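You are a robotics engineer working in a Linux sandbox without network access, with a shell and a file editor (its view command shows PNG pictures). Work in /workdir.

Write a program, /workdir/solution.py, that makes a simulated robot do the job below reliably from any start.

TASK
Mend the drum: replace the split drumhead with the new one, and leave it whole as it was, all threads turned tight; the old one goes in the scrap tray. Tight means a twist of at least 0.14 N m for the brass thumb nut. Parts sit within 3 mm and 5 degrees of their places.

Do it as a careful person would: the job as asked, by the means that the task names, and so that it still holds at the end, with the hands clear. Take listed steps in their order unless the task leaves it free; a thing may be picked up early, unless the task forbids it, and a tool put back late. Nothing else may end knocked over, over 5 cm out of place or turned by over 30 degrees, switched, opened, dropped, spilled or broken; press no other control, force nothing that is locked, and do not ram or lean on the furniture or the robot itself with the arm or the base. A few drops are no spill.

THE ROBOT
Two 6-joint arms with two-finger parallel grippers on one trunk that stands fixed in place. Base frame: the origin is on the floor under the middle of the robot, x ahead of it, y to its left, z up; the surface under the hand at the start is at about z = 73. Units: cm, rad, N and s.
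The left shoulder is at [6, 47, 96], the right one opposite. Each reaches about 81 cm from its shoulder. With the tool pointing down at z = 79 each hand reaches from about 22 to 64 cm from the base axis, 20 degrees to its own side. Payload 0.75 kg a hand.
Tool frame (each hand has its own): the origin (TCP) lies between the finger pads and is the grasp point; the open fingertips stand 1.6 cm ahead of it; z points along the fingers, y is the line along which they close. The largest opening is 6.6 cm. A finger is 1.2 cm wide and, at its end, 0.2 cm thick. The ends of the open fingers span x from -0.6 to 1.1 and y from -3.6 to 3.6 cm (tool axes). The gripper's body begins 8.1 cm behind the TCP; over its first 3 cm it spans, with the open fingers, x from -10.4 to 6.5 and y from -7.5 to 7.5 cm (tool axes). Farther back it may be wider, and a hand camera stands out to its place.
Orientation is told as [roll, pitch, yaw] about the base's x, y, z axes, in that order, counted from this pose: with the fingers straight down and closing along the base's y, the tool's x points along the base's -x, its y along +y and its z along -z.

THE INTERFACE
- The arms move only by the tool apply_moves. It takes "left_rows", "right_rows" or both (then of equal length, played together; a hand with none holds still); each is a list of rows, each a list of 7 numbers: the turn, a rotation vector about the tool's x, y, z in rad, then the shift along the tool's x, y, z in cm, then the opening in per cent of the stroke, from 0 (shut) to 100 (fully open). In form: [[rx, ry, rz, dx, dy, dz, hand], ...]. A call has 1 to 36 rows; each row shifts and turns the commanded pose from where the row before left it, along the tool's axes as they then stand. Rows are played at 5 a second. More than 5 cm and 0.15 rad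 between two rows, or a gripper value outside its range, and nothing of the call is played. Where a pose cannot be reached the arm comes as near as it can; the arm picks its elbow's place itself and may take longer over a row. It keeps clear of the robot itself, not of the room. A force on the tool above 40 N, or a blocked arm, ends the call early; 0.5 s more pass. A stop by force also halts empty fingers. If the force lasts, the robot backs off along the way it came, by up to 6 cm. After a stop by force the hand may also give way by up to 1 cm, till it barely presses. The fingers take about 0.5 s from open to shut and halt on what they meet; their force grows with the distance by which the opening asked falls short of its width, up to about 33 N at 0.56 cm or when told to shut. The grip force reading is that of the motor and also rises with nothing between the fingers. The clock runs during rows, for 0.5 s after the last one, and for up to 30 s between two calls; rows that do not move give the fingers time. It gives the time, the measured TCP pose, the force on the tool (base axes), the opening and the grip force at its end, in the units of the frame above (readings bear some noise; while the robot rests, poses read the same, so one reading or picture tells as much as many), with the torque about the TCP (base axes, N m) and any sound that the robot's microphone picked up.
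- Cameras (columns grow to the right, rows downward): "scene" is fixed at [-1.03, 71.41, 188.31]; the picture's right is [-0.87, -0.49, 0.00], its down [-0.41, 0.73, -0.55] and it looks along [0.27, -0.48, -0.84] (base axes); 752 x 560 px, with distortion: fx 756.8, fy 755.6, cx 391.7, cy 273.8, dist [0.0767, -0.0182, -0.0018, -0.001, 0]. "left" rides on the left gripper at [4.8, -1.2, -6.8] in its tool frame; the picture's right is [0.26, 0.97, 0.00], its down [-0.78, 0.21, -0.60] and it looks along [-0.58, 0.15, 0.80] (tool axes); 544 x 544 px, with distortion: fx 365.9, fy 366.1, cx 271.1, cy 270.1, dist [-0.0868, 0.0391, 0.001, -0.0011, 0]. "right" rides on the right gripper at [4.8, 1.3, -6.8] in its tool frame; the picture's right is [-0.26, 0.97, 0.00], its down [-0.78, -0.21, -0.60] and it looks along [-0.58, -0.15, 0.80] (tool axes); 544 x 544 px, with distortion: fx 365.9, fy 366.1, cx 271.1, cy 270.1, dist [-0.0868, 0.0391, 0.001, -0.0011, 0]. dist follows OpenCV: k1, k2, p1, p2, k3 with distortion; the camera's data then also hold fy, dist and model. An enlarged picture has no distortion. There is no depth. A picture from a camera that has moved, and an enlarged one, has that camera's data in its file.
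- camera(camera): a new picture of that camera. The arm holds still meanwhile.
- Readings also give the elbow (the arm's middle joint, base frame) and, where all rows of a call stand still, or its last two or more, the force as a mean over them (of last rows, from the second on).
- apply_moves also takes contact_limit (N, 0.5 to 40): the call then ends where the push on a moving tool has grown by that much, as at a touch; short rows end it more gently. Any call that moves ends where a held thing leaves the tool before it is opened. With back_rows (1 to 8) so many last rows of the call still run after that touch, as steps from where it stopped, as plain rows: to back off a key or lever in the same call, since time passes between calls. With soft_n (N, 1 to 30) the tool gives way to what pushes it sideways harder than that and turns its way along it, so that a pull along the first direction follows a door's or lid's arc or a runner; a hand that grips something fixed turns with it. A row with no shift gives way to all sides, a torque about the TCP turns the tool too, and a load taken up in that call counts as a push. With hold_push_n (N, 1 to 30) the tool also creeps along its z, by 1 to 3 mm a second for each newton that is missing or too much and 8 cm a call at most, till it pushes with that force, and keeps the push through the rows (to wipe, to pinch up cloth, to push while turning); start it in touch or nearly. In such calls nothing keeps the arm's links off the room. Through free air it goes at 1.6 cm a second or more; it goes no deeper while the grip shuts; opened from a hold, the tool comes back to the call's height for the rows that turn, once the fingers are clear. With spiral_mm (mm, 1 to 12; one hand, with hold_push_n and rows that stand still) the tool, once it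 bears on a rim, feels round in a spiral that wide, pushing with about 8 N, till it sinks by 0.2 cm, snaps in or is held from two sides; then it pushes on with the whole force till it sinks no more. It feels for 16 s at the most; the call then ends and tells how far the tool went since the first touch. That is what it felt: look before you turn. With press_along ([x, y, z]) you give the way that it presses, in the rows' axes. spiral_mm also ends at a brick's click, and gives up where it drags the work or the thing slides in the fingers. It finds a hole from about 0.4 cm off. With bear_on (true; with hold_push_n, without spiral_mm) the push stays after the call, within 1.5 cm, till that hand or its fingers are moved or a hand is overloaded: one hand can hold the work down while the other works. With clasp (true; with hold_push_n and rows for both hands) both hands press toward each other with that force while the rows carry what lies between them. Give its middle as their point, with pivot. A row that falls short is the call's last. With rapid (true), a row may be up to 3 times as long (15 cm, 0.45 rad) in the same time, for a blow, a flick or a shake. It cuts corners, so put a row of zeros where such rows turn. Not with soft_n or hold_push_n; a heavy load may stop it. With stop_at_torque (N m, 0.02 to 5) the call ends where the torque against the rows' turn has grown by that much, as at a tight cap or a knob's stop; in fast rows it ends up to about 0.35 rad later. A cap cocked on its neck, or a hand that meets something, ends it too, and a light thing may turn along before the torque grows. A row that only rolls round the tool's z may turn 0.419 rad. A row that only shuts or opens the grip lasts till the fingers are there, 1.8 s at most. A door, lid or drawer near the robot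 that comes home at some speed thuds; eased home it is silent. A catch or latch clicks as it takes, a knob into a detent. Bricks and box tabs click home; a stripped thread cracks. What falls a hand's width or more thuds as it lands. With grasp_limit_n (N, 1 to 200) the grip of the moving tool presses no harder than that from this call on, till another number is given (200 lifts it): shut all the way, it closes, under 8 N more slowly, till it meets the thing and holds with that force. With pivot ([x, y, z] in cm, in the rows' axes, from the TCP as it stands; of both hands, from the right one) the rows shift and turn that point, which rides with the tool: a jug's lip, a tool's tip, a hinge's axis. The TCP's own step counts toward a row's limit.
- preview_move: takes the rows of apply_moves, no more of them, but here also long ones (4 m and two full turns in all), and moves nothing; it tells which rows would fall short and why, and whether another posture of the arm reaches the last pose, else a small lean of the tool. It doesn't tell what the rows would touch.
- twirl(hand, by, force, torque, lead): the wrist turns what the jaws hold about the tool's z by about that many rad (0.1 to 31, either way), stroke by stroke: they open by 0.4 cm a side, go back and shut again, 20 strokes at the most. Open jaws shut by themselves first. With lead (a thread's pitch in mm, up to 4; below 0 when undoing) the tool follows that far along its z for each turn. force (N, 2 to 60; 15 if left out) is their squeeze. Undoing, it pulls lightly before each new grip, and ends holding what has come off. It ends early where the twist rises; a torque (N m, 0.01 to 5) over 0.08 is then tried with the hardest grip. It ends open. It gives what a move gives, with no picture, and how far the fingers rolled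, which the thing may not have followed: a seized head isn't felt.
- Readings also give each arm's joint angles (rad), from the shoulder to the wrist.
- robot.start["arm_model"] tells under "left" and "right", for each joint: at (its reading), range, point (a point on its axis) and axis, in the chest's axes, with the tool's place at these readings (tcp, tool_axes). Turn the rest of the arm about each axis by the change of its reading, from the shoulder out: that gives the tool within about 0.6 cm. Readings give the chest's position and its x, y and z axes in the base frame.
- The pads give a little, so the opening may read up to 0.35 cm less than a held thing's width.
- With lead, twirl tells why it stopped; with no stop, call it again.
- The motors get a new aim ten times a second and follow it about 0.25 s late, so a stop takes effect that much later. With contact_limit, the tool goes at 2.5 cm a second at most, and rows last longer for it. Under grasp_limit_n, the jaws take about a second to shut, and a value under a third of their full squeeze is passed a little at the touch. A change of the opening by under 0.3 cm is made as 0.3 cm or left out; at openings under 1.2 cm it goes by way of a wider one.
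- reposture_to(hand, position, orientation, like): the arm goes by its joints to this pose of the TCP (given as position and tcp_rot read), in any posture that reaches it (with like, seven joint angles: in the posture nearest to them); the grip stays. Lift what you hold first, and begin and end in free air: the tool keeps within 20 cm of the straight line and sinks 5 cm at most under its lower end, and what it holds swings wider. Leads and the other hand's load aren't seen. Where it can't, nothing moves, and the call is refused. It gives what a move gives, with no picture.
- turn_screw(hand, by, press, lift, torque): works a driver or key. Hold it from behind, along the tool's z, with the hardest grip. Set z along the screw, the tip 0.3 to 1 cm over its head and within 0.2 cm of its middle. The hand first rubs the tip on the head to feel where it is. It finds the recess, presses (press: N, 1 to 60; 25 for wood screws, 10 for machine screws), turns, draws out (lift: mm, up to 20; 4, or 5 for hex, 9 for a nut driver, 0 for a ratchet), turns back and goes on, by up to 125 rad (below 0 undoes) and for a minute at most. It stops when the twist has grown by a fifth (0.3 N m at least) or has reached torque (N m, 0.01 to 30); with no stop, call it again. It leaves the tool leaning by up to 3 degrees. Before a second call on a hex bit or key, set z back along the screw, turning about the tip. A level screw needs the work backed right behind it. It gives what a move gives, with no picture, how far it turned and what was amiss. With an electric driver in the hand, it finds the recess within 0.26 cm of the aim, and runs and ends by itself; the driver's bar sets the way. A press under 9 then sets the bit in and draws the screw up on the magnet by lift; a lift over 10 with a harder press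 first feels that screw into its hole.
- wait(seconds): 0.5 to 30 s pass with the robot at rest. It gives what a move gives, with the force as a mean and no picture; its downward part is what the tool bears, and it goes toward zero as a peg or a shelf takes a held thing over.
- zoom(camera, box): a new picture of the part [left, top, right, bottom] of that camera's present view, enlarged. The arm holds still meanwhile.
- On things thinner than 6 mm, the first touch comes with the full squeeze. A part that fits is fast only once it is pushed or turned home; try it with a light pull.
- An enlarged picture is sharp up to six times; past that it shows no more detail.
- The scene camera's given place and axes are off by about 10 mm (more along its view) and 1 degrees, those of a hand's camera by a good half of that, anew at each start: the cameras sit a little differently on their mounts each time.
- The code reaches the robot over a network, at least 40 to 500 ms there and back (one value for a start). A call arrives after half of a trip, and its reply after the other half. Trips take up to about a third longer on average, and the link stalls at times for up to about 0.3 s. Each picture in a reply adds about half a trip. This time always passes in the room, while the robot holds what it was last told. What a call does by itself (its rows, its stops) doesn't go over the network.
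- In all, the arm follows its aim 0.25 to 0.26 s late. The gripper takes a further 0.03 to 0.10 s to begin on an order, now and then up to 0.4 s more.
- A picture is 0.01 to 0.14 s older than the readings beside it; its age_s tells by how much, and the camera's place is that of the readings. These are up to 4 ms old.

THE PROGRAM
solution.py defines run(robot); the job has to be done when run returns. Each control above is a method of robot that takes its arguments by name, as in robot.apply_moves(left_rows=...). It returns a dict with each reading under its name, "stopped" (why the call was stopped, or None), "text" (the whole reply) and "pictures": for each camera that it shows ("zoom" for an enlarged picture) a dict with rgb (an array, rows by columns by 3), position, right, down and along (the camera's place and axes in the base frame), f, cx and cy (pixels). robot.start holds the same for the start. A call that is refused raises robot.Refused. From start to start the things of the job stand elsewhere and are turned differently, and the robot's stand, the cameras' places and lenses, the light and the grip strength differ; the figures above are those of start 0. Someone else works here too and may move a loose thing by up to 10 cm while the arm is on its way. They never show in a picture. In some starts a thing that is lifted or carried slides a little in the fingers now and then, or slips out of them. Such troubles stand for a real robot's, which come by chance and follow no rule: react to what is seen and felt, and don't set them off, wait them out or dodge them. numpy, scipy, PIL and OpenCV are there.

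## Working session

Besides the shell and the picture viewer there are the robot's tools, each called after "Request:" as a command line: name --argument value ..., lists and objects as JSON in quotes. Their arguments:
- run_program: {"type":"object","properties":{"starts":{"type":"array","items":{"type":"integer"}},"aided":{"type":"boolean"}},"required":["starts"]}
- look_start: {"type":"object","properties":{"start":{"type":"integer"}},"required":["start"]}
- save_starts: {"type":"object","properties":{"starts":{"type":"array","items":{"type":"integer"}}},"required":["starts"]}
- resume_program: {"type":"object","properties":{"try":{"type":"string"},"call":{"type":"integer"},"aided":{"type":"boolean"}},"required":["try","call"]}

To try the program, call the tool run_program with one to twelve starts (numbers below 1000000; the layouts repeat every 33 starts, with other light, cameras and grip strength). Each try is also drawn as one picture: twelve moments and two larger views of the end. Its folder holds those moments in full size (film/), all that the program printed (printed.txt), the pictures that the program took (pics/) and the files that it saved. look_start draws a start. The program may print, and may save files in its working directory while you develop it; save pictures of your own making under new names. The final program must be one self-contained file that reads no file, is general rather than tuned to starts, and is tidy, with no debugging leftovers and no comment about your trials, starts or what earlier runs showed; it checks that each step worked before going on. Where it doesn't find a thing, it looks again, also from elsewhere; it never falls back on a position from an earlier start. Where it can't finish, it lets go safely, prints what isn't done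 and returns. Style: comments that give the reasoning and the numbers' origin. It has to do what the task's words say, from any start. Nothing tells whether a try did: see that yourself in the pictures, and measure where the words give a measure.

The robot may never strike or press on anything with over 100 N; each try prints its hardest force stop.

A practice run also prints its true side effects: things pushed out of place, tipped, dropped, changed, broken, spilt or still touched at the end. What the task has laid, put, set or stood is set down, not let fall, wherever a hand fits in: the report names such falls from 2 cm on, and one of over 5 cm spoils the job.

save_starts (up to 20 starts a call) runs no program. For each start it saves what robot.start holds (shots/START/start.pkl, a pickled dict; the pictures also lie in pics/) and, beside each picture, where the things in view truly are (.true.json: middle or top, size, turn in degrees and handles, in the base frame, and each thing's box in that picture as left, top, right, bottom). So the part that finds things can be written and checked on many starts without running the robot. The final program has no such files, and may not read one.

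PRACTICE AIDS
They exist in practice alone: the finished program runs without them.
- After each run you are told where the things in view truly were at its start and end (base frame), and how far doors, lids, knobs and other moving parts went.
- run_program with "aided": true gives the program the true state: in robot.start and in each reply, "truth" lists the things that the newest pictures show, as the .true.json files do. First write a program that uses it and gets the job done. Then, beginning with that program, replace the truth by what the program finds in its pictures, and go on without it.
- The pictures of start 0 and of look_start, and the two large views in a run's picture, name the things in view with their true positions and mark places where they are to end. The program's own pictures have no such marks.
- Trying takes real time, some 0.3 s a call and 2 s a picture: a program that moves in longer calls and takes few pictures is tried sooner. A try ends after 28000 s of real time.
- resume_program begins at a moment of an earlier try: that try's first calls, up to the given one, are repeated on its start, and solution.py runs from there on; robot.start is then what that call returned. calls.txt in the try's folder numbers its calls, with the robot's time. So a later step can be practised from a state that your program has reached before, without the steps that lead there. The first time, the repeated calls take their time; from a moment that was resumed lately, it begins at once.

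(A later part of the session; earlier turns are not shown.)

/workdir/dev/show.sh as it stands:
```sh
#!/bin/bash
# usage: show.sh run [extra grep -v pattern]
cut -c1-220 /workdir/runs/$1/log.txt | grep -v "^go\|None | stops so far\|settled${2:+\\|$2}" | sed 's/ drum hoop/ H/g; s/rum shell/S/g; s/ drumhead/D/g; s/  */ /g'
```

```bash
cd /workdir && cat parts/15_models.py parts/17_find.py parts/18_bench.py
```

```text
# ---------------------------------------------------------------- the parts' shapes
# Sizes in cm, measured on close pictures; heights count from the table under the shell.

TABLE = 73.0
ORIGIN, NOTHING = np.zeros(3), np.zeros((0, 3))
STUD_CIRCLE, STUD_R, STUD_TOP = 10.4, 0.27, 6.3
SHELL_R, SHELL_TOP = 7.57, 5.5
RING_R, RING_FOOT, RING_TOP = 8.37, 4.3, 5.0              # a head, seated on the shell
SKIN_R, SKIN = 7.8, 5.7
HOOP_IN, HOOP_OUT, HOOP_TOP = 7.9, 8.37, 6.86
EAR_END, EAR_HALF, EAR_TOP, HOLE_R = 11.46, 1.06, 5.33, 0.43
NUT_R, FACE_R, NECK_R, BORE_R = 1.09, 1.0, 0.61, 0.32
NECK_H, KNURL_TOP, NUT_H = 1.3, 2.25, 2.4
TRAY_HALF, TRAY_TOP, TRAY_FLOOR = 11.0, 2.8, 0.4
REST_R, REST_TOP = 5.0, 5.0                               # the block under the new head
TIP, PAD_MIDDLE = 1.6, 0.37                               # the fingertips along the tool's z and x


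def stud(k):
    return heading(k * math.pi / 3) * STUD_CIRCLE


def finger_edges(width, side, back):
    """Far inner and near outer edge of a finger, `back` cm behind its tip (tool frame)."""
    return (np.array([-0.117 - 0.357 * back, side * (width / 2 + 0.097 * back), TIP - back]),
            np.array([0.859 + 0.202 * back, side * (width / 2 + 0.18 + 0.426 * back), TIP - back]))


def open_fingers(eye):
    o = Outline(eye)
    for side in (1, -1):
        outward = np.array([0.0, side, 0.0])
        o.line(finger_edges(STROKE, side, 0.1)[0], finger_edges(STROKE, side, 4.5)[0], 24, -outward, DARK)
        o.line(finger_edges(STROKE, side, 0.15)[1], finger_edges(STROKE, side, 2.2)[1], 20, outward, DARK)
        y = side * (STROKE / 2 + 0.014)
        o.line(np.array([0.0, y, TIP]), np.array([0.7, y, TIP]), 8, -outward, DARK)
    return o


def finger_hulls(width):
    """Convex pieces that together cover both fingers (tool frame)."""
    for side in (1, -1):
        blade = []
        for back in range(9):
            far, near = finger_edges(width, side, back)
            blade += [far, near, [near[0], side * width / 2, near[2]], [far[0], near[1], far[2]]]
        yield np.array(blade)
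        yield np.array([[x, side * (width / 2 + y), z] for x in (-2.0, 1.45)
                        for y in (1.2, 3, 5, 8) for z in (-0.6, -2.5, -4.5, -6)])


def add_nut(o, c, z):
    """A thumb nut standing on its neck at height z."""
    o.tubes += [(c, -1, NUT_R, z + NECK_H, z + KNURL_TOP), (c, -1, NECK_R, z, z + NECK_H)]
    if o.detail == 1:
        o.circle(c, BORE_R, z + NUT_H, 12, DARK)
        o.circle(c, NUT_R, z + (KNURL_TOP + NUT_H) / 2, 24, BRASS, facing=-1)
    else:  # from close by, glints and mirrored things change the colours
        o.circle(c, BORE_R, z + NUT_H, 12)
        o.circle(c, FACE_R, z + NUT_H, 24)
    o.circle(c, NUT_R, z + NECK_H, 24, BRASS if o.detail == 1 else ANY, facing=1)
    o.flanks(c, NUT_R, z + NECK_H, z + KNURL_TOP, 4, BRASS)
    o.flanks(c, NECK_R, z, z + NECK_H, 4, BRASS)


def add_hoop(o):
    o.tubes.append((ORIGIN, HOOP_IN, HOOP_OUT, RING_TOP, HOOP_TOP))
    o.circle(ORIGIN, HOOP_IN, HOOP_TOP, 90)
    o.circle(ORIGIN, HOOP_OUT, HOOP_TOP, 90, facing=-1 if o.detail == 1 else 0)
    for k in range(6):
        yaw = k * math.pi / 3
        e, t, z = heading(yaw), heading(yaw + math.pi / 2), UP * EAR_TOP
        o.boxes.append((yaw, [HOOP_IN, -EAR_HALF, RING_TOP], [EAR_END, EAR_HALF, EAR_TOP]))
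        for s in (t, -t):
            o.line(e * 8.5 + s * EAR_HALF + z, e * EAR_END + s * EAR_HALF + z, 7, s)
        o.line(e * EAR_END - t * EAR_HALF + z, e * EAR_END + t * EAR_HALF + z, 5, e)


def add_ear(o):
    """One ear with its bare stud, about the middle of its hole; x points outward."""
    o.detail = 2
    o.tubes += [(-stud(0), HOOP_IN, HOOP_OUT + 0.15, -1.0, HOOP_TOP - EAR_TOP),
                (ORIGIN, -1, STUD_R, 0, STUD_TOP - EAR_TOP)]
    e, t = heading(0), heading(math.pi / 2)
    end = e * (EAR_END - STUD_CIRCLE)
    for s in (t, -t):
        o.line(s * EAR_HALF - 1.7 * e, s * EAR_HALF + end, 10, s)
    o.line(end - t * EAR_HALF, end + t * EAR_HALF, 10, e)
    o.circle(ORIGIN, HOLE_R, 0, 8)


def add_stud_end(o):
    """The part of a stud that stands out of its ear; its end is chamfered."""
    o.detail = 2
    o.circle(ORIGIN, STUD_R - 0.06, STUD_TOP - EAR_TOP, 10)
    o.flanks(ORIGIN, STUD_R, 0.1, STUD_TOP - EAR_TOP, 2)


def add_shell(o, stud_top):
    o.tubes.append((ORIGIN, -1, SHELL_R, 0, SHELL_TOP))
    o.circle(ORIGIN, SHELL_R, 0, 60, BLUE, facing=1)
    o.flanks(ORIGIN, SHELL_R, 0, RING_FOOT, 5, BLUE)
    for k in range(6):
        o.boxes.append((k * math.pi / 3, [7.5, -0.6, 1.4], [11.1, 0.6, 2.6]))
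        o.flanks(stud(k), STUD_R, 2.6, stud_top, round(2.2 * (stud_top - 2.6)))


def add_head(o):
    o.tubes += [(ORIGIN, -1, RING_R, RING_FOOT, RING_TOP), (ORIGIN, -1, SKIN_R, RING_TOP, SKIN)]
    o.circle(ORIGIN, SKIN_R, SKIN, 90, LIGHT)
    o.circle(ORIGIN, RING_R, RING_FOOT, 90, facing=1)
    o.circle(ORIGIN, RING_R, RING_TOP, 90, facing=-1)


def add_tray(o):
    for k in range(4):
        e, t = heading(k * math.pi / 2), heading((k + 1) * math.pi / 2)
        middle = e * TRAY_HALF + UP * (0 if o.eye @ e > TRAY_HALF else TRAY_TOP)
        o.line(middle - 9 * t, middle + 9 * t, 30, e, BLUE)


class Shape:
    """What the finder needs to know of a thing: its outline, the rim to look for first (half
    width and height; round unless it has four corners), and how often it repeats in a turn."""

    def __init__(self, draw, rim, height, repeats):
        self.draw, self.rim, self.height, self.repeats = draw, rim, height, repeats

    def __call__(self, eye):
        o = Outline(eye)
        self.draw(o)
        return o


def drum_shape(nuts, hoop, head):
    """The drum as far as it is put together; `nuts` tells how high each stands above its ear."""
    def draw(o):
        add_shell(o, RING_TOP if hoop else STUD_TOP)
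        if hoop:
            add_hoop(o)
            o.tubes.append((ORIGIN, -1, RING_R, RING_FOOT, RING_TOP))
            o.circle(ORIGIN, RING_R, RING_FOOT, 60, facing=1)
        elif head:
            add_head(o)
        else:
            o.circle(ORIGIN, SHELL_R, SHELL_TOP, 90, facing=-1)
        for k, lift in nuts.items():
            add_nut(o, stud(k), EAR_TOP + lift)
    if hoop:
        return Shape(draw, HOOP_IN, HOOP_TOP, 6)
    return Shape(draw, SKIN_R, SKIN, 6) if head else Shape(draw, SHELL_R, SHELL_TOP, 6)


NUT = Shape(lambda o: add_nut(o, ORIGIN, 0.0), NUT_R, NUT_H, 0)
EAR = Shape(add_ear, HOLE_R, 0.0, 1)
STUD_END = Shape(add_stud_end, STUD_R, 0.0, 0)
HOOP = Shape(add_hoop, HOOP_IN, HOOP_TOP, 6)
SHELL = Shape(lambda o: add_shell(o, STUD_TOP), SHELL_R, SHELL_TOP, 6)
HEAD = Shape(add_head, SKIN_R, SKIN, 0)
TRAY = Shape(add_tray, TRAY_HALF, TRAY_TOP, 4)


# ---------------------------------------------------------------- finding things on the table

CELL = 0.5
GRID_X, GRID_Y = np.arange(14, 84, CELL), np.arange(-90, 90, CELL)
GRID = np.stack(np.meshgrid(GRID_X, GRID_Y, indexing="ij"), -1)


def top_view(shot, image, z, fineness=1):
    """An image of the shot laid on the level plane at height z, and where that is in view."""
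    xs, ys = (a[0] + CELL * ((np.arange(len(a) * fineness) + 0.5) / fineness - 0.5) for a in (GRID_X, GRID_Y))
    X = apply(inv(shot.T), np.stack([*np.meshgrid(xs, ys, indexing="ij"), np.full((len(xs), len(ys)), z)], -1))
    uv = shot.project(X)
    return cv2.remap(image, uv.astype(np.float32), None, cv2.INTER_LINEAR), shot.shows(uv) & (X[..., 2] > 3)


def edge_directions(shot, z):
    """Edges in the top view as complex numbers with the angle doubled, so that sides don't count."""
    planes, seen = top_view(shot, shot.planes * np.float32([1, 1.5]), z, 3)
    g = (cv2.Sobel(planes, -1, 0, 1) + 1j * cv2.Sobel(planes, -1, 1, 0)) / 8
    field = (g * g).sum(-1)
    field *= cv2.erode(seen.astype(np.uint8), np.ones((3, 3))) / (np.abs(field) + 0.03 ** 2)
    return field.reshape(len(GRID_X), 3, len(GRID_Y), 3).mean((1, 3))


def rim_pattern(shape, yaw):
    """The edge directions that the shape's rim makes, with half a centimetre of tolerance."""
    a = np.arange(-32, 33) * CELL
    w = (a[:, None] + 1j * a) * np.exp(-1j * yaw)
    if shape.repeats == 4:
        size, direction = np.maximum(abs(w.real), abs(w.imag)), np.sign(abs(w.real) - abs(w.imag))
    else:
        size, direction = abs(w), w * w / (abs(w) ** 2 + 1e-9)
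    return np.exp(-0.5 * ((size - shape.rim) / 0.5) ** 2) * direction * np.exp(2j * yaw)


def candidates(shot, shape, near, allowed, count=3):
    """Level poses at the height of `near`, in the allowed cells, where a rim like the shape's shows."""
    field = edge_directions(shot, near[2, 3] + shape.height)
    yaws = np.arange(0, math.pi / 2, 0.1) if shape.repeats == 4 else [0.0]
    votes = np.stack([sum(cv2.filter2D(part(field), -1, part(rim_pattern(shape, yaw)), borderType=cv2.BORDER_CONSTANT)
                          for part in (np.real, np.imag)) for yaw in yaws])
    votes *= allowed
    for _ in range(count):
        k, i, j = np.unravel_index(votes.argmax(), votes.shape)
        if votes[k, i, j] < 10:  # a whole rim gives about a hundred
            return
        yield flat(*GRID[i, j], near[2, 3], yaws[k])
        votes *= np.linalg.norm(GRID - GRID[i, j], axis=-1) > 3


def turned_like(T, other, repeats):
    """Of the poses that look the same as T, the one turned most like `other`."""
    turn = bearing((inv(other) @ T)[:3, 0])
    return T @ flat(0, 0, 0, (wrap(turn, 2 * math.pi / repeats) if repeats else 0) - turn)


def match(shots, shape, T, tilt=0.01, rise=0.3, step=0.15, cover=None):
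    """Fit a thing that stands within eight steps (cm) of T."""
    turn = (0.6 * step, 0.12 * step) if shape.repeats else None
    twists = lattice((8 * step, step), (8 * step, step), None, None, None, turn)
    found = search_edges(shots, shape, T, twists, cover=cover)
    return fit_edges(shots, shape, found, [2, 2, rise, tilt, tilt, 0.1 if turn else 1e-4], (10, 6, 4), cover=cover)


def match_turned(shot, shape, T, pivot, swing, **looseness):
    """Like `match`, for a thing that may also have turned by `swing` about a point of its own."""
    best = Fit(T)
    for turn in sorted(np.arange(-int(swing / 0.08), int(swing / 0.08) + 1) * 0.08, key=abs):
        fit = match([shot], shape, T @ flat(*pivot, turn) @ pose(-pivot), **looseness)
        if fit.share > best.share + 0.02:
            best = fit
        if best.share > 0.88:  # a fit that is off by an ear's width stays under 0.75
            break
    return best


def find(shot, shape, near, within, others=(), **looseness):
    """The best fit of the shape within so far of the pose `near`, and clear of the other things."""
    best, allowed = Fit(near), np.linalg.norm(GRID - near[:2, 3], axis=-1) < within
    for thing in others:
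        allowed &= thing.gap(GRID) > 0
    for T in candidates(shot, shape, near, allowed):
        yaws = bearing(near[:3, 0]) + np.arange(-3, 3) * math.pi / 18 if shape.repeats == 6 else [0.0]
        for yaw in yaws:
            fit = match([shot], shape, T @ flat(0, 0, 0, yaw), **looseness)
            if fit.count > 60 and fit.share > best.share:
                best = fit
    best.T = turned_like(best.T, near, shape.repeats)
    if shape.repeats == 6 and best.count:  # where nuts are missing, one of the six turns fits better
        fits = [fit_edges([shot], shape, best.T @ flat(0, 0, 0, k * math.pi / 3), [0.1] * 3 + [0.005] * 3, (4,))
                for k in range(6)]
        best = max(fits, key=lambda fit: fit.share + 0.04 * (fit is fits[0]))
    return best


def bare_table(shots):
    """The grid cells that any shot shows in the table's colour."""
    bare = np.zeros(GRID.shape[:2], bool)
    for shot in shots:
        colour, seen = top_view(shot, cv2.blur(shot.rgb.astype(np.float32), (3, 3)), TABLE)
        r, g, b = np.moveaxis(colour, -1, 0)
        tint = np.dstack([r - b, 2 * g - r - b]) / (r + g + b + 1)[..., None]
        warm = seen & (tint[..., 0] > 0.06) & (r > 40)
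        if warm.sum() > 500:
            bare |= warm & (np.abs(tint - np.median(tint[warm], 0)).max(-1) < 0.035)
    return cv2.morphologyEx(bare.astype(np.uint8), cv2.MORPH_OPEN, np.ones((3, 3))) > 0


# ---------------------------------------------------------------- room on the table

PLATFORM_EDGE, PLATFORM_TOP = 19.5, 83.5  # the robot's own stand
CLUTTER_TOP = 100.0                       # whatever is not part of the job is taken to be this tall

# Corners of the gripper's rail, motor housing, camera and wrist (tool frame).
GRIPPER = np.array([[x, y, z] for xs, ys, zs in (((-2.0, 2.3), (-7.5, -4, 4, 7.5), (-7.5, -10)),
                                                 ((-11, -6), (-3, 3), (-8.5, -13.5)),
                                                 ((4, 8.5), (-3.5, 3.5), (-6, -10)),
                                                 ((-4, 4), (-4, 4), (-15, -20, -24)))
                    for x in xs for y in ys for z in zs])


class Thing:
    """Something that stands on the table: its pose, its footprint and its height."""

    def __init__(self, T, half, top, square=False):
        self.T, self.half, self.top, self.square = T, half, top, square

    @property
    def at(self):
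        return self.T[:3, 3]

    def gap(self, P):
        """Level distance from the footprint to each point; below zero inside it."""
        o = (P[..., :2] - self.at[:2]) @ self.T[:2, :2]
        if not self.square:
            return np.linalg.norm(o, axis=-1) - self.half
        o = np.abs(o) - self.half
        return np.linalg.norm(np.maximum(o, 0), axis=-1) + np.minimum(o.max(-1), 0)


class Bench:
    """The table's edges, the things of the job, and the clutter that has to be left alone."""

    def __init__(self, bare, things):
        self.things = things
        for thing in things:
            bare = bare | (thing.gap(GRID) < 3.5)  # with the strip that it hides from the cameras
        _, labels, stats, _ = cv2.connectedComponentsWithStats(
            cv2.morphologyEx(bare.astype(np.uint8), cv2.MORPH_OPEN, np.ones((9, 9))))
        top = labels == 1 + stats[1:, cv2.CC_STAT_AREA].argmax()
        # Floor of the table's colour makes bulges, so each edge is taken where most of it lies.
        columns = top[:, top.sum(0) > 40]
        self.near = max(GRID_X[int(np.percentile(columns.argmax(0), 75))], PLATFORM_EDGE + 1.5)
        rows = top[(GRID_X > self.near + 3) & (GRID_X < self.near + 35)]
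        self.right = GRID_Y[int(np.percentile(rows.argmax(1), 80))]
        self.left = GRID_Y[-1 - int(np.percentile(rows[:, ::-1].argmax(1), 80))]
        clutter = ~bare & (self.from_edge(GRID) > 4)
        clutter = cv2.morphologyEx(clutter.astype(np.uint8), cv2.MORPH_OPEN, np.ones((4, 4)))
        self.clutter = cv2.distanceTransform(1 - clutter, cv2.DIST_L2, 5) * CELL

    def from_edge(self, P):
        return np.minimum(P[..., 0] - self.near, np.minimum(P[..., 1] - self.right, self.left - P[..., 1]))

    def from_clutter(self, P):
        i = np.round((P[..., :2] - GRID[0, 0]) / CELL).astype(int)
        return self.clutter[np.clip(i[..., 0], 0, len(GRID_X) - 1), np.clip(i[..., 1], 0, len(GRID_Y) - 1)]

    def room(self, P, besides=()):
        """Level distance from each point to the nearest thing or clutter."""
        return np.min([self.from_clutter(P)] + [t.gap(P) for t in self.things if t not in besides], 0)

    def clearance(self, P, besides=()):
        """How far the nearest of the points stays from everything, over it or beside it."""
        z = P[:, 2]
        gaps = [z - TABLE, np.maximum(P[:, 0] - PLATFORM_EDGE, z - PLATFORM_TOP),
                np.maximum(self.from_clutter(P), z - CLUTTER_TOP)]
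        gaps += [np.maximum(t.gap(P), z - TABLE - t.top) for t in self.things if t not in besides]
        return float(np.min(gaps))
```

```bash
cd /workdir && cat parts/10_vision.py; cat parts/30_calib.py | head -30
```

```text
# ---------------------------------------------------------------- pictures

class Shot:
    """A picture with its camera pose and two feature planes: brightness and warmth.

    Warmth, (R - B) / (R + B), hardly depends on shading: brass is about 0.42, the table
    0.13, steel and the new head 0, the shell -0.3.
    """

    def __init__(self, picture):
        self.rgb = picture["rgb"]
        self.height, self.width = self.rgb.shape[:2]
        self.focal = np.array([picture["f"], picture.get("fy", picture["f"])])
        self.centre = np.array([picture["cx"], picture["cy"]])
        self.lens = np.array(picture.get("dist", np.zeros(5)), float)
        axes = np.array([picture["right"], picture["down"], picture["along"]]).T
        self.T = pose(picture["position"], Rotation.from_matrix(axes).as_matrix())
        x = cv2.GaussianBlur(self.rgb.astype(np.float32), (0, 0), 0.8)
        self.light = np.sqrt(x.mean(2) / 64)
        self.warmth = (x[..., 0] - x[..., 2]) / (x[..., 0] + x[..., 2] + 30)
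        self.planes = np.dstack([self.light, self.warmth])
        self.hidden = np.zeros((self.height, self.width), np.uint8)

    def project(self, X):
        """Pixels of points in the camera's frame."""
        n = np.clip(X[..., :2] / np.maximum(X[..., 2:], 0.5), -1.5, 1.5)
        x, y = n[..., 0], n[..., 1]
        k1, k2, p1, p2 = self.lens[:4]
        r = x * x + y * y
        g = 1 + r * (k1 + k2 * r)
        return np.stack([x * g + 2 * p1 * x * y + p2 * (r + 2 * x * x),
                         y * g + p1 * (r + 2 * y * y) + 2 * p2 * x * y], -1) * self.focal + self.centre

    def pixels(self, P):
        return self.project(apply(inv(self.T), P))

    def on_plane(self, uv, z):
        """Where the rays of these pixels meet the level plane at height z."""
        K = np.array([[self.focal[0], 0, self.centre[0]], [0, self.focal[1], self.centre[1]], [0, 0, 1]])
        n = cv2.undistortPoints(np.asarray(uv, float).reshape(-1, 1, 2), K, self.lens)[:, 0]
        rays = np.c_[n, np.ones(len(n))] @ self.T[:3, :3].T
        return self.T[:3, 3] + rays * ((z - self.T[2, 3]) / np.minimum(rays[:, 2:], -1e-3))

    def shows(self, uv):
        i = np.round(uv).astype(int)
        u, v = i[..., 0], i[..., 1]
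        inside = (u >= 2) & (v >= 2) & (u < self.width - 2) & (v < self.height - 2)
        return inside & (self.hidden[np.clip(v, 0, self.height - 1), np.clip(u, 0, self.width - 1)] == 0)

    def hide(self, P, margin=4):
        """Mark the convex hull of these points as covering the view."""
        X = apply(inv(self.T), P)
        X = X[X[:, 2] > 1.0]
        if len(X) > 2:
            hull = cv2.convexHull(np.round(self.project(X)).astype(np.int32))
            cv2.fillConvexPoly(self.hidden, hull, 1)
            cv2.polylines(self.hidden, [hull], True, 1, 2 * margin + 1)


# What an edge has on its inner side; it decides which change across the edge counts.
ANY, BRASS, BLUE, DARK, LIGHT = range(5)


class Outline:
    """The edges of a thing as seen from `eye`, and the solids that may cover them."""

    def __init__(self, eye):
        self.eye = eye
        self.edges, self.tubes, self.boxes = [], [], []
        self.detail = 2 if 0 < eye[2] < 23 else 1  # from close by, edges are longer in the picture

    def add(self, P, along, outward, kind):
        self.edges.append([P, np.broadcast_to(along, P.shape), np.broadcast_to(outward, P.shape),
                           np.broadcast_to(kind, len(P))])

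    def circle(self, c, r, z, n, kind=ANY, facing=0):
        """A level circle; facing = 1 keeps only the arc toward the eye, -1 the arc away."""
        a = (np.arange(n * self.detail) + 0.5) * 2 * math.pi / (n * self.detail)
        e = np.c_[np.cos(a), np.sin(a), 0 * a]
        P = e * r + [c[0], c[1], z]
        keep = ((self.eye - P) * e).sum(1) * facing >= 0
        self.add(P, np.cross(UP, e), e, np.where(keep, kind, -1))

    def flanks(self, c, r, z0, z1, n, kind=ANY):
        """The two silhouette lines of an upright cylinder."""
        v = self.eye[:2] - c[:2]
        half = math.acos(min(1.0, r / (norm(v) + 1e-9)))
        for a in (bearing(v) + half, bearing(v) - half):
            foot = heading(a) * r + [c[0], c[1], 0]
            self.line(foot + UP * z0, foot + UP * z1, n, heading(a), kind if half > 0 else -1)

    def line(self, A, B, n, outward, kind=ANY):
        t = (np.arange(n * self.detail) + 0.5) / (n * self.detail)
        self.add(A + t[:, None] * (B - A), unit(B - A), outward, kind)

    def in_sight(self, P):
        """Which points no solid covers; solids are shrunk a little so that their own edges pass."""
        e = 0.03
        d = unit(self.eye - P)
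        d = np.where(np.abs(d) < 1e-6, 1e-6, d)
        clear = np.ones(len(P), bool)
        for c, inner, outer, z0, z1 in self.tubes:
            ta, tb = (z0 + e - P[:, 2]) / d[:, 2], (z1 - e - P[:, 2]) / d[:, 2]
            t0, t1 = np.maximum(np.minimum(ta, tb), 0), np.maximum(ta, tb)
            o, v = P[:, :2] - c[:2], d[:, :2]
            nearest = np.clip(-(o * v).sum(1) / (v * v).sum(1), t0, t1)
            r0, r1, rn = (np.linalg.norm(o + t[:, None] * v, axis=1) for t in (t0, t1, nearest))
            clear &= ~((t1 > t0) & (rn < outer - e) & (np.maximum(r0, r1) > inner + e))
        for yaw, low, high in self.boxes:
            R = rot(UP * yaw)
            o, v = P @ R, d @ R
            v = np.where(np.abs(v) < 1e-6, 1e-6, v)
            ta, tb = (np.array(low) + e - o) / v, (np.array(high) - e - o) / v
            clear &= np.maximum(np.minimum(ta, tb).max(1), 0) >= np.maximum(ta, tb).min(1)
        return clear


def edge_samples(shot, outline_of, T, cover=None):
    """The visible edge points of a thing at pose T: pixels, normals in the picture, kinds, and
    how far each moves along its normal for a twist of the thing about its own origin."""
    C = inv(shot.T) @ T
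    outline = outline_of(inv(C)[:3, 3])
    P, along, outward, kind = (np.concatenate(x) for x in zip(*outline.edges))
    X = apply(C, P)
    keep = (kind >= 0) & (X[:, 2] > 2) & shot.shows(shot.project(X))
    keep[keep] = outline.in_sight(P[keep])
    if cover is not None:
        cover_of, at = cover
        keep[keep] = cover_of(apply(inv(at), shot.T[:3, 3])).in_sight(apply(inv(at) @ T, P[keep]))
    P, X, along, outward, kind = P[keep], X[keep], along[keep], outward[keep], kind[keep]
    uv = shot.project(X)
    G = np.stack([(shot.project(X + 0.01 * C[:3, i]) - uv) / 0.01 for i in range(3)], -1)
    normal = unit(np.einsum("nij,nj->ni", G, along)[:, ::-1] * [1, -1])
    a = np.einsum("ni,nij->nj", normal, G)
    sign = np.where((a * outward).sum(1) < 0, -1.0, 1.0)[:, None]
    return uv, normal * sign, kind, np.c_[a, np.cross(P, a)] * sign


def edge_strength(shot, uv, normal, kind, reach):
    """Edge strength (0 to 1) at each pixel step within `reach` along each normal."""
    steps = np.arange(-reach - 1, reach + 2)
    grid = (uv[:, None] + steps[None, :, None] * normal[:, None]).astype(np.float32)
    aside = (normal[:, None, ::-1] * [1, -1]).astype(np.float32)
    v = sum(cv2.remap(shot.planes, grid + j * aside, None, cv2.INTER_LINEAR,
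                      borderMode=cv2.BORDER_REPLICATE) for j in (-1, 0, 1)) / 3
    slope = (v[:, 2:] - v[:, :-2]) / 2
    light, warmth, k = slope[..., 0], slope[..., 1], kind[:, None]
    s = np.select([k == ANY, k == BRASS, k == BLUE, k == DARK, k == LIGHT],
                  [np.hypot(light, 1.5 * warmth), -warmth, warmth, light, -light])
    s = np.maximum(s, 0) * shot.shows(grid[:, 1:-1])
    return s / (s + 0.03)  # 0.03 a pixel is a clear edge; glints count for little more


class Fit:
    """A fitted pose, the share of its edges that were found, and its information matrix."""

    def __init__(self, T, share=0.0, count=0, information=None):
        self.T, self.share, self.count, self.information = T, share, count, information


def fit_edges(shots, outline_of, T, spread, reaches=(12, 6, 4), prior=None, cover=None):
    """Move the pose T until the thing's outline lies on the edges in the shots.

    `spread` is the prior's standard deviation for each part of the twist. Each point is drawn
    softly toward all edges near it, over a shrinking range, so a wrong neighbour seldom wins.
    """
    prior = T if prior is None else prior
    stiffness = np.diag(1 / np.array(spread, float) ** 2)
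    for reach in reaches:
        parts = []
        for shot in shots:
            uv, normal, kind, J = edge_samples(shot, outline_of, T, cover)
            if len(uv):
                parts.append((edge_strength(shot, uv, normal, kind, reach + 2), kind, J))
        if sum(len(p[1]) for p in parts) < 8:
            return Fit(T)
        s, kind, J = (np.concatenate(x) for x in zip(*parts))
        left, mid, right = s[:, :-2], s[:, 1:-1], s[:, 2:]
        peak = (mid >= left) & (mid > right) & (mid > 0.21)
        place = np.arange(-reach - 1, reach + 2) + peak * 0.5 * (left - right) / np.minimum(
            left - 2 * mid + right, -1e-9)
        trust = np.where(kind == ANY, 1.0, 2.0)
        strength = peak * mid * trust[:, None]
        x0, x = untwist(inv(prior) @ T), np.zeros(6)
        for sigma in np.geomspace(reach / 2, max(reach / 8, 0.8), 8):
            gap = place - (J @ x)[:, None]
            w = strength * np.exp(-0.5 * (gap / sigma) ** 2)
            total = w.sum(1)
            pull = (w * gap).sum(1) / (total + 1e-9)
            # Neighbouring points err alike, so each counts as if it were three sigma uncertain.
            weight = trust * total / (total + 0.15) / (3 * sigma) ** 2
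            H = (J.T * weight) @ J
            x += np.linalg.solve(H + stiffness, J.T @ (weight * pull) - stiffness @ (x0 + x))
        T = T @ twist(x)
    return Fit(T, float((total > 0.15).mean()), len(total), H)


def search_edges(shots, outline_of, T, twists, blur=2.0, cover=None):
    """Of many small twists of T, the one that puts most of the outline on edges."""
    score = np.zeros(len(twists))
    for shot in shots:
        uv, normal, kind, J = edge_samples(shot, outline_of, T, cover)
        if not len(uv):
            continue
        moves = np.round(twists @ J.T).astype(np.int32)
        reach = int(min(np.abs(moves).max() + 1, 120))
        s = edge_strength(shot, uv, normal, kind, reach).astype(np.float32)
        s = cv2.GaussianBlur(s * s, (0, 0), sigmaX=blur, sigmaY=0.01)
        s = (s - s.mean(1, keepdims=True)) * np.where(kind == ANY, 1, 2)[:, None]
        score += s[np.arange(len(uv)), np.clip(moves + reach, 0, 2 * reach)].sum(1)
    return T @ twist(twists[score.argmax()])


def lattice(*ranges):
    """All twists on a grid; each range is (half width, step), or None for a part held at zero."""
    axes = [np.zeros(1) if r is None else np.arange(-r[0], r[0] + r[1] / 2, r[1]) for r in ranges]
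    axes += [np.zeros(1)] * (6 - len(axes))
    return np.stack(np.meshgrid(*axes), -1).reshape(-1, 6)


def brass_spots(shot):
    """Middle pixel and area of each brass-coloured patch."""
    table = np.percentile(shot.warmth[shot.light > 1.0], 75) if (shot.light > 1.0).any() else 0.13
    mask = (shot.warmth > np.clip(table, 0.08, 0.2) + 0.16) & (shot.light > 0.6) & (shot.hidden == 0)
    mask = cv2.morphologyEx(mask.astype(np.uint8), cv2.MORPH_OPEN, np.ones((3, 3), np.uint8))
    _, _, stats, middles = cv2.connectedComponentsWithStats(mask)
    return middles[1:], stats[1:, cv2.CC_STAT_AREA]


# ---------------------------------------------------------------- calibration

def root(information):
    values, vectors = np.linalg.eigh(information)
    return (vectors * np.sqrt(np.maximum(values, 0))).T


class Calibration:
    """Joint offsets and camera mounts of both arms, from pictures of the fingers and of the
    whole drum, which stands level on the table while they are taken."""

    # Joint offsets, then mount shift and turn: the errors that the robot's description gives.
    SPREAD = np.array([0.01, 0.01, 0.01, 0.03, 0.03, 0.05, 0.5, 0.5, 0.5, 0.006, 0.006, 0.006])

    def __init__(self, arms, drum):
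        self.arms, self.fingers, self.views = arms, [], []
        self.x = self.guess = np.r_[np.zeros(24), drum[:2, 3], bearing(drum[:3, 0])]

    def unpack(self, x, arm):
        own = x[12 * self.arms.index(arm):][:12]
        return own[:6], twist(own[6:]) @ arm.stated_mount

    @staticmethod
    def drum(x):
        return flat(x[24], x[25], TABLE, x[26])

    def residuals(self, x):
        out = [(x - self.guess) / np.r_[self.SPREAD, self.SPREAD, 10, 10, 0.5]]
```

```bash
cd /workdir && grep -l "spiral" dev/*.py parts/*.py /tmp/parts_bak*/*.py 2>/dev/null; grep -l "spiral" runs/*/calls.txt 2>/dev/null | head; ls dev; ls runs | tail -15; nproc
```

```text
dev/e14.py
arm1.py
build.py
ck.py
col.py
dbg.py
dims.py
e10.py
e11.py
e12.py
e13.py
e14.py
e15.py
e16.py
e17.py
e18.py
e19.py
e20.py
e21.py
e22.py
e23.py
e24.py
e25.py
e26.py
e27.py
e28.py
e29.py
exp1.py
exp2.py
exp3.py
exp4.py
exp5.py
exp6.py
exp7.py
exp8.py
exp9.py
expu.py
fing.py
fit1.pkl
fit1.py
fit2.pkl
kcal.py
kin.py
lib.py
lib0.py
m0.png
m1.png
m2.png
mont.py
none.py
plot.py
show.sh
sub.py
summ.py
t1.py
t10.py
t11.py
t12.py
t13.py
t14.py
t15.py
t16.py
t17.py
t18.py
t19.py
t2.py
t20.py
t21.py
t3.py
t4.py
t5.py
t6.py
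t7.py
t8.py
t9.py
tips.py
top.py
v.png
vis1.py
045_start11
046_start11
047_start11
048_start0
048_start1
048_start10
048_start12
048_start2
048_start3
048_start4
048_start5
048_start6
048_start7
048_start8
048_start9
2
```

```bash
cd /workdir && for s in 10 12; do grep "== checkpoint" runs/048_start$s/log.txt; done; dev/show.sh 048_start10 "held\|ear \|stud 0\|stud 1\|close" | sed -n '/put the nuts back/,$p' | cut -c1-170 | head -70
```

```text
== checkpoint 44 t 96.6 STEP look over the table
== checkpoint 97 t 189.8 nut 4 off
== checkpoint 160 t 286.8 nut 3 off
== checkpoint 227 t 386.8 nut 2 off
== checkpoint 291 t 486.6 nut 5 off
== checkpoint 370 t 599.5 nut 1 off
== checkpoint 430 t 689.5 nut 0 off
== checkpoint 430 t 689.5 STEP take the nuts off
== checkpoint 443 t 712.2 STEP lift the hoop off
== checkpoint 465 t 753.5 STEP lay the split head in the scrap tray
== checkpoint 493 t 797.2 head laid
== checkpoint 496 t 803.5 STEP seat the new head
== checkpoint 519 t 838.8 STEP put the hoop back
== checkpoint 588 t 941.8 nut 0 on
== checkpoint 655 t 1047.3 nut 1 on
== checkpoint 44 t 121.4 STEP look over the table
== checkpoint 97 t 242.6 nut 4 off
== checkpoint 154 t 361.4 nut 2 off
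== checkpoint 206 t 472.2 nut 3 off
== checkpoint 267 t 592.0 nut 5 off
== checkpoint 345 t 749.7 nut 1 off
== checkpoint 408 t 882.8 nut 0 off
== checkpoint 408 t 882.8 STEP take the nuts off
== checkpoint 423 t 918.1 STEP lift the hoop off
== checkpoint 448 t 986.5 STEP lay the split head in the scrap tray
== checkpoint 476 t 1048.0 head laid
== checkpoint 479 t 1054.1 STEP seat the new head
== checkpoint 503 t 1103.1 STEP put the hoop back
######## put the nuts back 838.8
[100] locate drum 0.89 264 [-0.008 -0.018 -0.032 0.001 -0.004 -0.001]
#### nut on 0 right 839.7
fetched 2.06 [57.6, -44.6, 76.8] y8.0 t1
over stud [ 0.016 -0.025 -1.284] [-13.8 -9. 1. ] [51.2, -15.0, 80.7] y131.0 t1
on stud [ 0.04 -0.195 -1.167] [10.8 6.2 4. ] [51.4, -14.9, 80.5] y131.0 t1
over stud [ 0.006 0.053 -1.176] [-5.5 -4. 2.9] [51.1, -15.0, 80.6] y131.0 t1
on stud [ 0.033 0.01 -0.681] [1.4 1. 8.2] [51.2, -15.0, 80.1] y132.0 t0
first turn None [ 0.091 -0.012 0.591] [-1.5 -0.8 5.9] [51.3, -14.9, 80.0] y-124.0 t0
[111] pull [ 0.078 -0.047 0.476] 0.5 2.06 [51.3, -14.9, 80.5] y-124.0 t1 S [42.0, -19.1, 76.4] y-65.0 t2 ; H [41.8, -19.1, 79.1] y-65.0 t2
 nut 0 0.89 105 lift 0.542 in tool [ 0.314 -0.045 2.628] [51.5, -14.7, 80.0] y-123.0 t0 [42.1, -19.1, 76.2] y-65.0 t0
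run 0.542 False 5.79 -0.01 2.06 [51.7, -14.7, 79.9] y-89.0 t0 S [42.2, -19.0, 76.2] y-66.0 t0 ; H [42.1, -19.0, 79.0] y-66.0 t0
 nut 0 0.95 109 lift 0.444 in tool [-0.041 0.132 2.488] [51.7, -14.8, 79.9] y-89.0 t0 [42.2, -19.0, 76.2] y-66.0 t0
run 0.444 False 5.79 -0.02 2.06 [51.6, -14.7, 79.8] y-57.0 t0 S [42.1, -19.0, 76.2] y-65.0 t0 ; H [42.1, -19.0, 79.0] y-65.0 t0
 nut 0 0.94 109 lift 0.347 in tool [-0.132 0.067 2.396] [51.6, -14.7, 79.8] y-57.0 t0 [42.1, -19.0, 76.2] y-65.0 t0
run 0.347 False 5.78 0.01 2.06 [51.5, -14.7, 79.8] y-27.0 t0 S [42.0, -19.0, 76.2] y-65.0 t0 ; H [41.9, -19.0, 79.0] y-66.0 t0
 nut 0 0.91 109 lift 0.25 in tool [-0.121 0. 3.191] [51.6, -14.6, 79.7] y-27.0 t0 [42.1, -19.0, 76.2] y-65.0 t0
run 0.25 False 5.8 -0.04 2.08 [51.5, -14.7, 79.9] y3.0 t1 S [42.1, -19.0, 76.3] y-66.0 t1 ; H [42.0, -19.0, 79.1] y-66.0 t1
 nut 0 0.91 108 lift 0.159 in tool [ 0.141 -0.017 3.009] [51.6, -14.7, 79.6] y3.0 t0 [42.1, -19.0, 76.2] y-66.0 t0
run 0.159 False 5.79 0.06 2.06 [51.5, -14.6, 79.6] y34.0 t0 S [42.0, -18.9, 76.2] y-66.0 t0 ; H [42.0, -18.9, 78.9] y-65.0 t0
== checkpoint 588 t 941.8 nut 0 on
[117] locate drum 0.9 307 [-0.205 0.067 -0.052 0.002 -0.004 0.002]
#### nut on 1 right 947.2
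fetched 2.06 [53.5, -40.5, 77.0] y13.0 t0
over stud [-0.016 0.025 -1.443] [-9.7 -9.3 1.2] [43.1, -8.5, 80.8] y141.0 t1
on stud [ 0.013 -0.043 -1.141] [-6.1 -5.9 10.6] [43.2, -8.5, 80.5] y141.0 t1
over stud [ 0.056 -0.019 -1.312] [2.2 2.1 3. ] [43.2, -8.4, 80.7] y141.0 t1
on stud [ 0.076 0.136 -0.761] [-3.5 -3.4 8.3] [43.1, -8.5, 80.1] y141.0 t0
first turn None [ 0.251 -0.275 0.66 ] [ 0.3 -1.1 6.1] [43.3, -8.4, 80.0] y-115.0 t0
[128] pull [-0.135 0.21 0.397] 0.38 2.06 [43.1, -8.5, 80.4] y-115.0 t1 S [41.4, -18.7, 76.3] y-70.0 t1 ; H [41.3, -18.7, 79.1] y-69.0 t1
 nut 1 0.96 103 lift 0.543 in tool [0.268 0.051 2.218] [43.3, -8.2, 80.0] y-114.0 t0 [41.5, -18.5, 76.2] y-70.0 t0
run 0.543 False 5.8 -0.05 2.03 [43.3, -8.3, 79.9] y-83.0 t0 S [41.2, -18.5, 76.2] y-72.0 t0 ; H [41.2, -18.5, 78.9] y-72.0 t0
 nut 1 0.94 109 lift 0.449 in tool [-0.238 0.094 2.449] [43.3, -8.3, 79.9] y-85.0 t0 [41.2, -18.5, 76.2] y-72.0 t0
run 0.449 False 5.78 0.0 2.11 [43.1, -8.3, 79.9] y-55.0 t0 S [41.1, -18.5, 76.2] y-71.0 t0 ; H [41.1, -18.6, 79.0] y-71.0 t0
 nut 1 0.93 109 lift 0.354 in tool [-0.125 -0.062 2.693] [43.1, -8.3, 79.8] y-55.0 t0 [41.1, -18.5, 76.2] y-71.0 t0
run 0.354 False 5.79 0.02 2.11 [42.9, -8.3, 79.8] y-25.0 t0 S [41.0, -18.5, 76.2] y-71.0 t0 ; H [41.0, -18.5, 79.0] y-71.0 t0
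 nut 1 0.92 109 lift 0.26 in tool [-0.267 0.108 3.013] [42.9, -8.3, 79.8] y-25.0 t0 [41.0, -18.5, 76.2] y-71.0 t0
run 0.26 False 5.78 0.02 2.11 [42.8, -8.3, 79.7] y4.0 t0 S [41.0, -18.5, 76.2] y-70.0 t0 ; H [40.9, -18.5, 79.0] y-70.0 t0
 nut 1 0.91 109 lift 0.161 in tool [-0.056 -0.07 2.971] [42.8, -8.3, 79.7] y4.0 t0 [41.0, -18.5, 76.2] y-70.0 t0
run 0.161 False 5.78 0.0 2.11 [42.7, -8.4, 79.6] y34.0 t0 S [40.9, -18.6, 76.2] y-70.0 t0 ; H [40.9, -18.7, 79.0] y-70.0 t0
== checkpoint 655 t 1047.3 nut 1 on
[134] locate drum 0.88 343 [-0.3 -0.253 -0.016 0.001 -0.002 0.004]
#### nut on 5 right 1052.8
fetched 2.08 [57.7, -36.7, 77.0] y-13.0 t1
over stud [-0.16 0.091 -1.19 ] [-2.7 -1.7 1.6] [48.9, -25.1, 80.6] y93.0 t1
on stud [-0.196 -0.184 -1.099] [-6.6 -2.1 10.6] [49.1, -24.9, 80.6] y93.0 t1
over stud [ 0.022 -0.185 -1.337] [13.7 6.1 -3.6] [49.2, -25.1, 80.8] y93.0 t2
on stud [-0.139 -0.11 -1.122] [0.2 0.6 9. ] [49.0, -25.0, 80.5] y93.0 t1
over stud [ 0.063 -0.05 -1.445] [10.8 5.7 -4.6] [49.1, -25.4, 80.9] y93.0 t1
on stud [ 0.14 -0.1 -1.118] [-2.3 -1.2 8.8] [49.2, -25.4, 80.5] y93.0 t1
over stud [ 0.011 0.103 -1.405] [11.9 5.1 -4.5] [48.9, -25.1, 80.8] y93.0 t1
on stud [-0.127 -0.235 -1.111] [-11.8 -5.4 8. ] [49.1, -24.9, 80.6] y93.0 t1
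over stud [ 0.06 0.051 -1.157] [ 3.6 1.9 -4.6] [48.9, -25.3, 80.5] y93.0 t1
on stud [ 0.044 -0.297 -1.114] [ 0.1 0.5 10. ] [49.2, -25.1, 80.5] y93.0 t2
over stud [-0.041 -0.046 -1.32 ] [11.7 5.3 -3.6] [49.2, -25.0, 80.7] y93.0 t1
on stud [-0.05 -0.117 -1.109] [-5.3 -3. 9.2] [49.2, -25.0, 80.5] y93.0 t1
over stud [ 0.002 0.041 -1.168] [-1.4 0.1 2.1] [49.1, -25.1, 80.6] y93.0 t1
on stud [ 0.02 -0.04 -1.13] [-5.2 -2.7 10.5] [49.2, -25.1, 80.5] y93.0 t1
```

```bash
cd /workdir && grep -n -B6 -A10 "spiral" dev/e14.py | cut -c1-200; grep -h -i "spiral\|felt\|feel" runs/*/log.txt | cut -c1-260 | sort | uniq -c | sort -rn | head -12; dev/show.sh 048_start10 | sed -n '/nut on 5/,$p' | grep "held\|ear \|stud [01]" | cut -c1-150 | head -24
```

```text
14-        grip, D = measure(grip, D)
15-        G = shifted(D @ grip, UP * STUD_RISE)
16-        arm.move(shifted(G, UP * 0.4), step=0.3)
17-        arm.settle(shifted(G, UP * 0.3), (0.12, 0.12, 0.25), 0.005, tries=4, point=apply(inv(grip), UP * 5))
18-        arm.picture(); LOG('before', untwist(inv(D) @ arm.T @ inv(grip)), brief(robot, 'hoop', 'shell'))
19-        if i % 2:
20:            r = arm.call('apply_moves', **{arm.side + '_rows': [[0] * 6 + [arm.opening]] * 2}, hold_push_n=5, spiral_mm=5)
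21-        else:
22-            e = heading(arm.toward(G[:3, 3]))
23-            arm.move(*[shifted(G, e * a + UP * z) for a, z in ((-.3, .05), (.3, -.25), (-.3, -.5), (.3, -.7), (0, -.8))], step=0.15, touching=True)
24-        arm.picture()
25:        LOG('== try', i, 'spiral' if i % 2 else 'sweep', round(robot.t - t0, 1), untwist(inv(D) @ arm.T @ inv(grip)), arm.force, brief(robot, 'hoop', 'shell'))
      1 == try 9 spiral 28.1 [-0.767 -0.177  1.191 -0.046  0.008 -0.01 ] [11.  13.2  7.6] drum hoop [45.5, -1.8, 79.8] y12.0 t1 ; rum shell [43.1, -3.2, 76.2] y10.0 t0
      1 == try 7 spiral 25.5 [ 0.003 -1.472  1.223 -0.029  0.006  0.018] [0.2 1.7 4.4] drum hoop [44.8, -0.5, 80.4] y12.0 t5 ; rum shell [43.7, -1.7, 76.2] y11.0 t0
      1 == try 5 spiral 24.6 [-0.219  0.532  0.188 -0.014  0.005 -0.019] [-4.4 -8.9  5.6] drum hoop [44.3, -2.1, 79.2] y12.0 t2 ; rum shell [44.4, -2.1, 76.2] y12.0 t0
      1 == try 3 spiral 17.4 [-0.148 -0.552  0.871 -0.041  0.013 -0.004] [4.1 4.7 4.7] drum hoop [44.4, -1.3, 79.8] y13.0 t3 ; rum shell [44.4, -1.3, 76.2] y13.0 t0
      1 == try 15 spiral 24.3 [ 0.173 -0.195  1.052 -0.024 -0.006  0.01 ] [12.2 10.8  6.5] drum hoop [46.7, -1.4, 79.7] y26.0 t1 ; rum shell [43.1, -4.2, 76.2] y10.0 t0
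      1 == try 13 spiral 27.4 [-0.324  0.347  1.027 -0.022  0.005 -0.022] [4.5 2.8 6.5] drum hoop [46.4, -2.0, 79.8] y20.0 t1 ; rum shell [43.3, -4.1, 76.2] y8.0 t0
      1 == try 11 spiral 28.7 [-0.474 -0.275  1.186 -0.043  0.023  0.027] [ 9.3 13.8  7.8] drum hoop [45.8, -1.4, 79.9] y19.0 t2 ; rum shell [42.7, -3.8, 76.2] y11.0 t0
      1 == try 1 spiral 22.5 [-0.275  0.044  0.3   -0.033 -0.003 -0.018] [3.4 4.4 3.3] drum hoop [44.5, -1.4, 79.3] y13.0 t2 ; rum shell [44.4, -1.3, 76.2] y13.0 t0
[137] held 0.75 109 [0.169 0. 2.42 ] -> [0.305 0.015 2.273]
[138] held 0.83 109 [0.305 0.015 2.273] -> [0.253 0.003 2.336]
[139] ear 0.97 69 [ 0.034 0.067 0.009 0. 0. -0.005]
[140] stud 0.68 28 [-0.024 0.035 0. ]
[141] held 0.83 109 [0.253 0.003 2.336] -> [0.27 0.006 2.316]
[142] ear 0.97 68 [-0.006 -0.02 0.005 0. 0. -0.002]
[143] stud 0.75 28 [-0.028 0.057 0. ]
[144] held 0.84 109 [0.27 0.006 2.316] -> [0.271 0.005 2.309]
[145] ear 0.97 67 [ 0.041 0.022 0.004 0. 0. -0.005]
[146] stud 0.79 28 [-0.011 -0.016 0. ]
[147] held 0.83 109 [0.271 0.005 2.309] -> [0.256 0.004 2.33 ]
[148] ear 0.99 68 [-0.06 -0.002 0.003 0. 0. -0.004]
[149] stud 0.75 28 [-0.027 0.046 0. ]
[150] held 0.83 109 [0.256 0.004 2.33 ] -> [0.277 0.005 2.302]
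[151] ear 0.99 69 [ 0.03 0.01 0.001 0. 0. -0.004]
[152] stud 0.82 28 [-0.015 0.004 0. ]
[153] held 0.8 109 [0.277 0.005 2.302] -> [0.273 0.006 2.309]
[154] ear 0.96 67 [0.047 0.07 0.015 0. 0. 0.016]
[155] stud 0.71 28 [-0.021 0.029 0. ]
[156] held 0.78 109 [0.273 0.006 2.309] -> [0.291 0.008 2.286]
[157] ear 0.97 69 [0.001 0.007 0.007 0. 0. 0.017]
[158] stud 0.79 28 [0.003 0.09 0. ]
```

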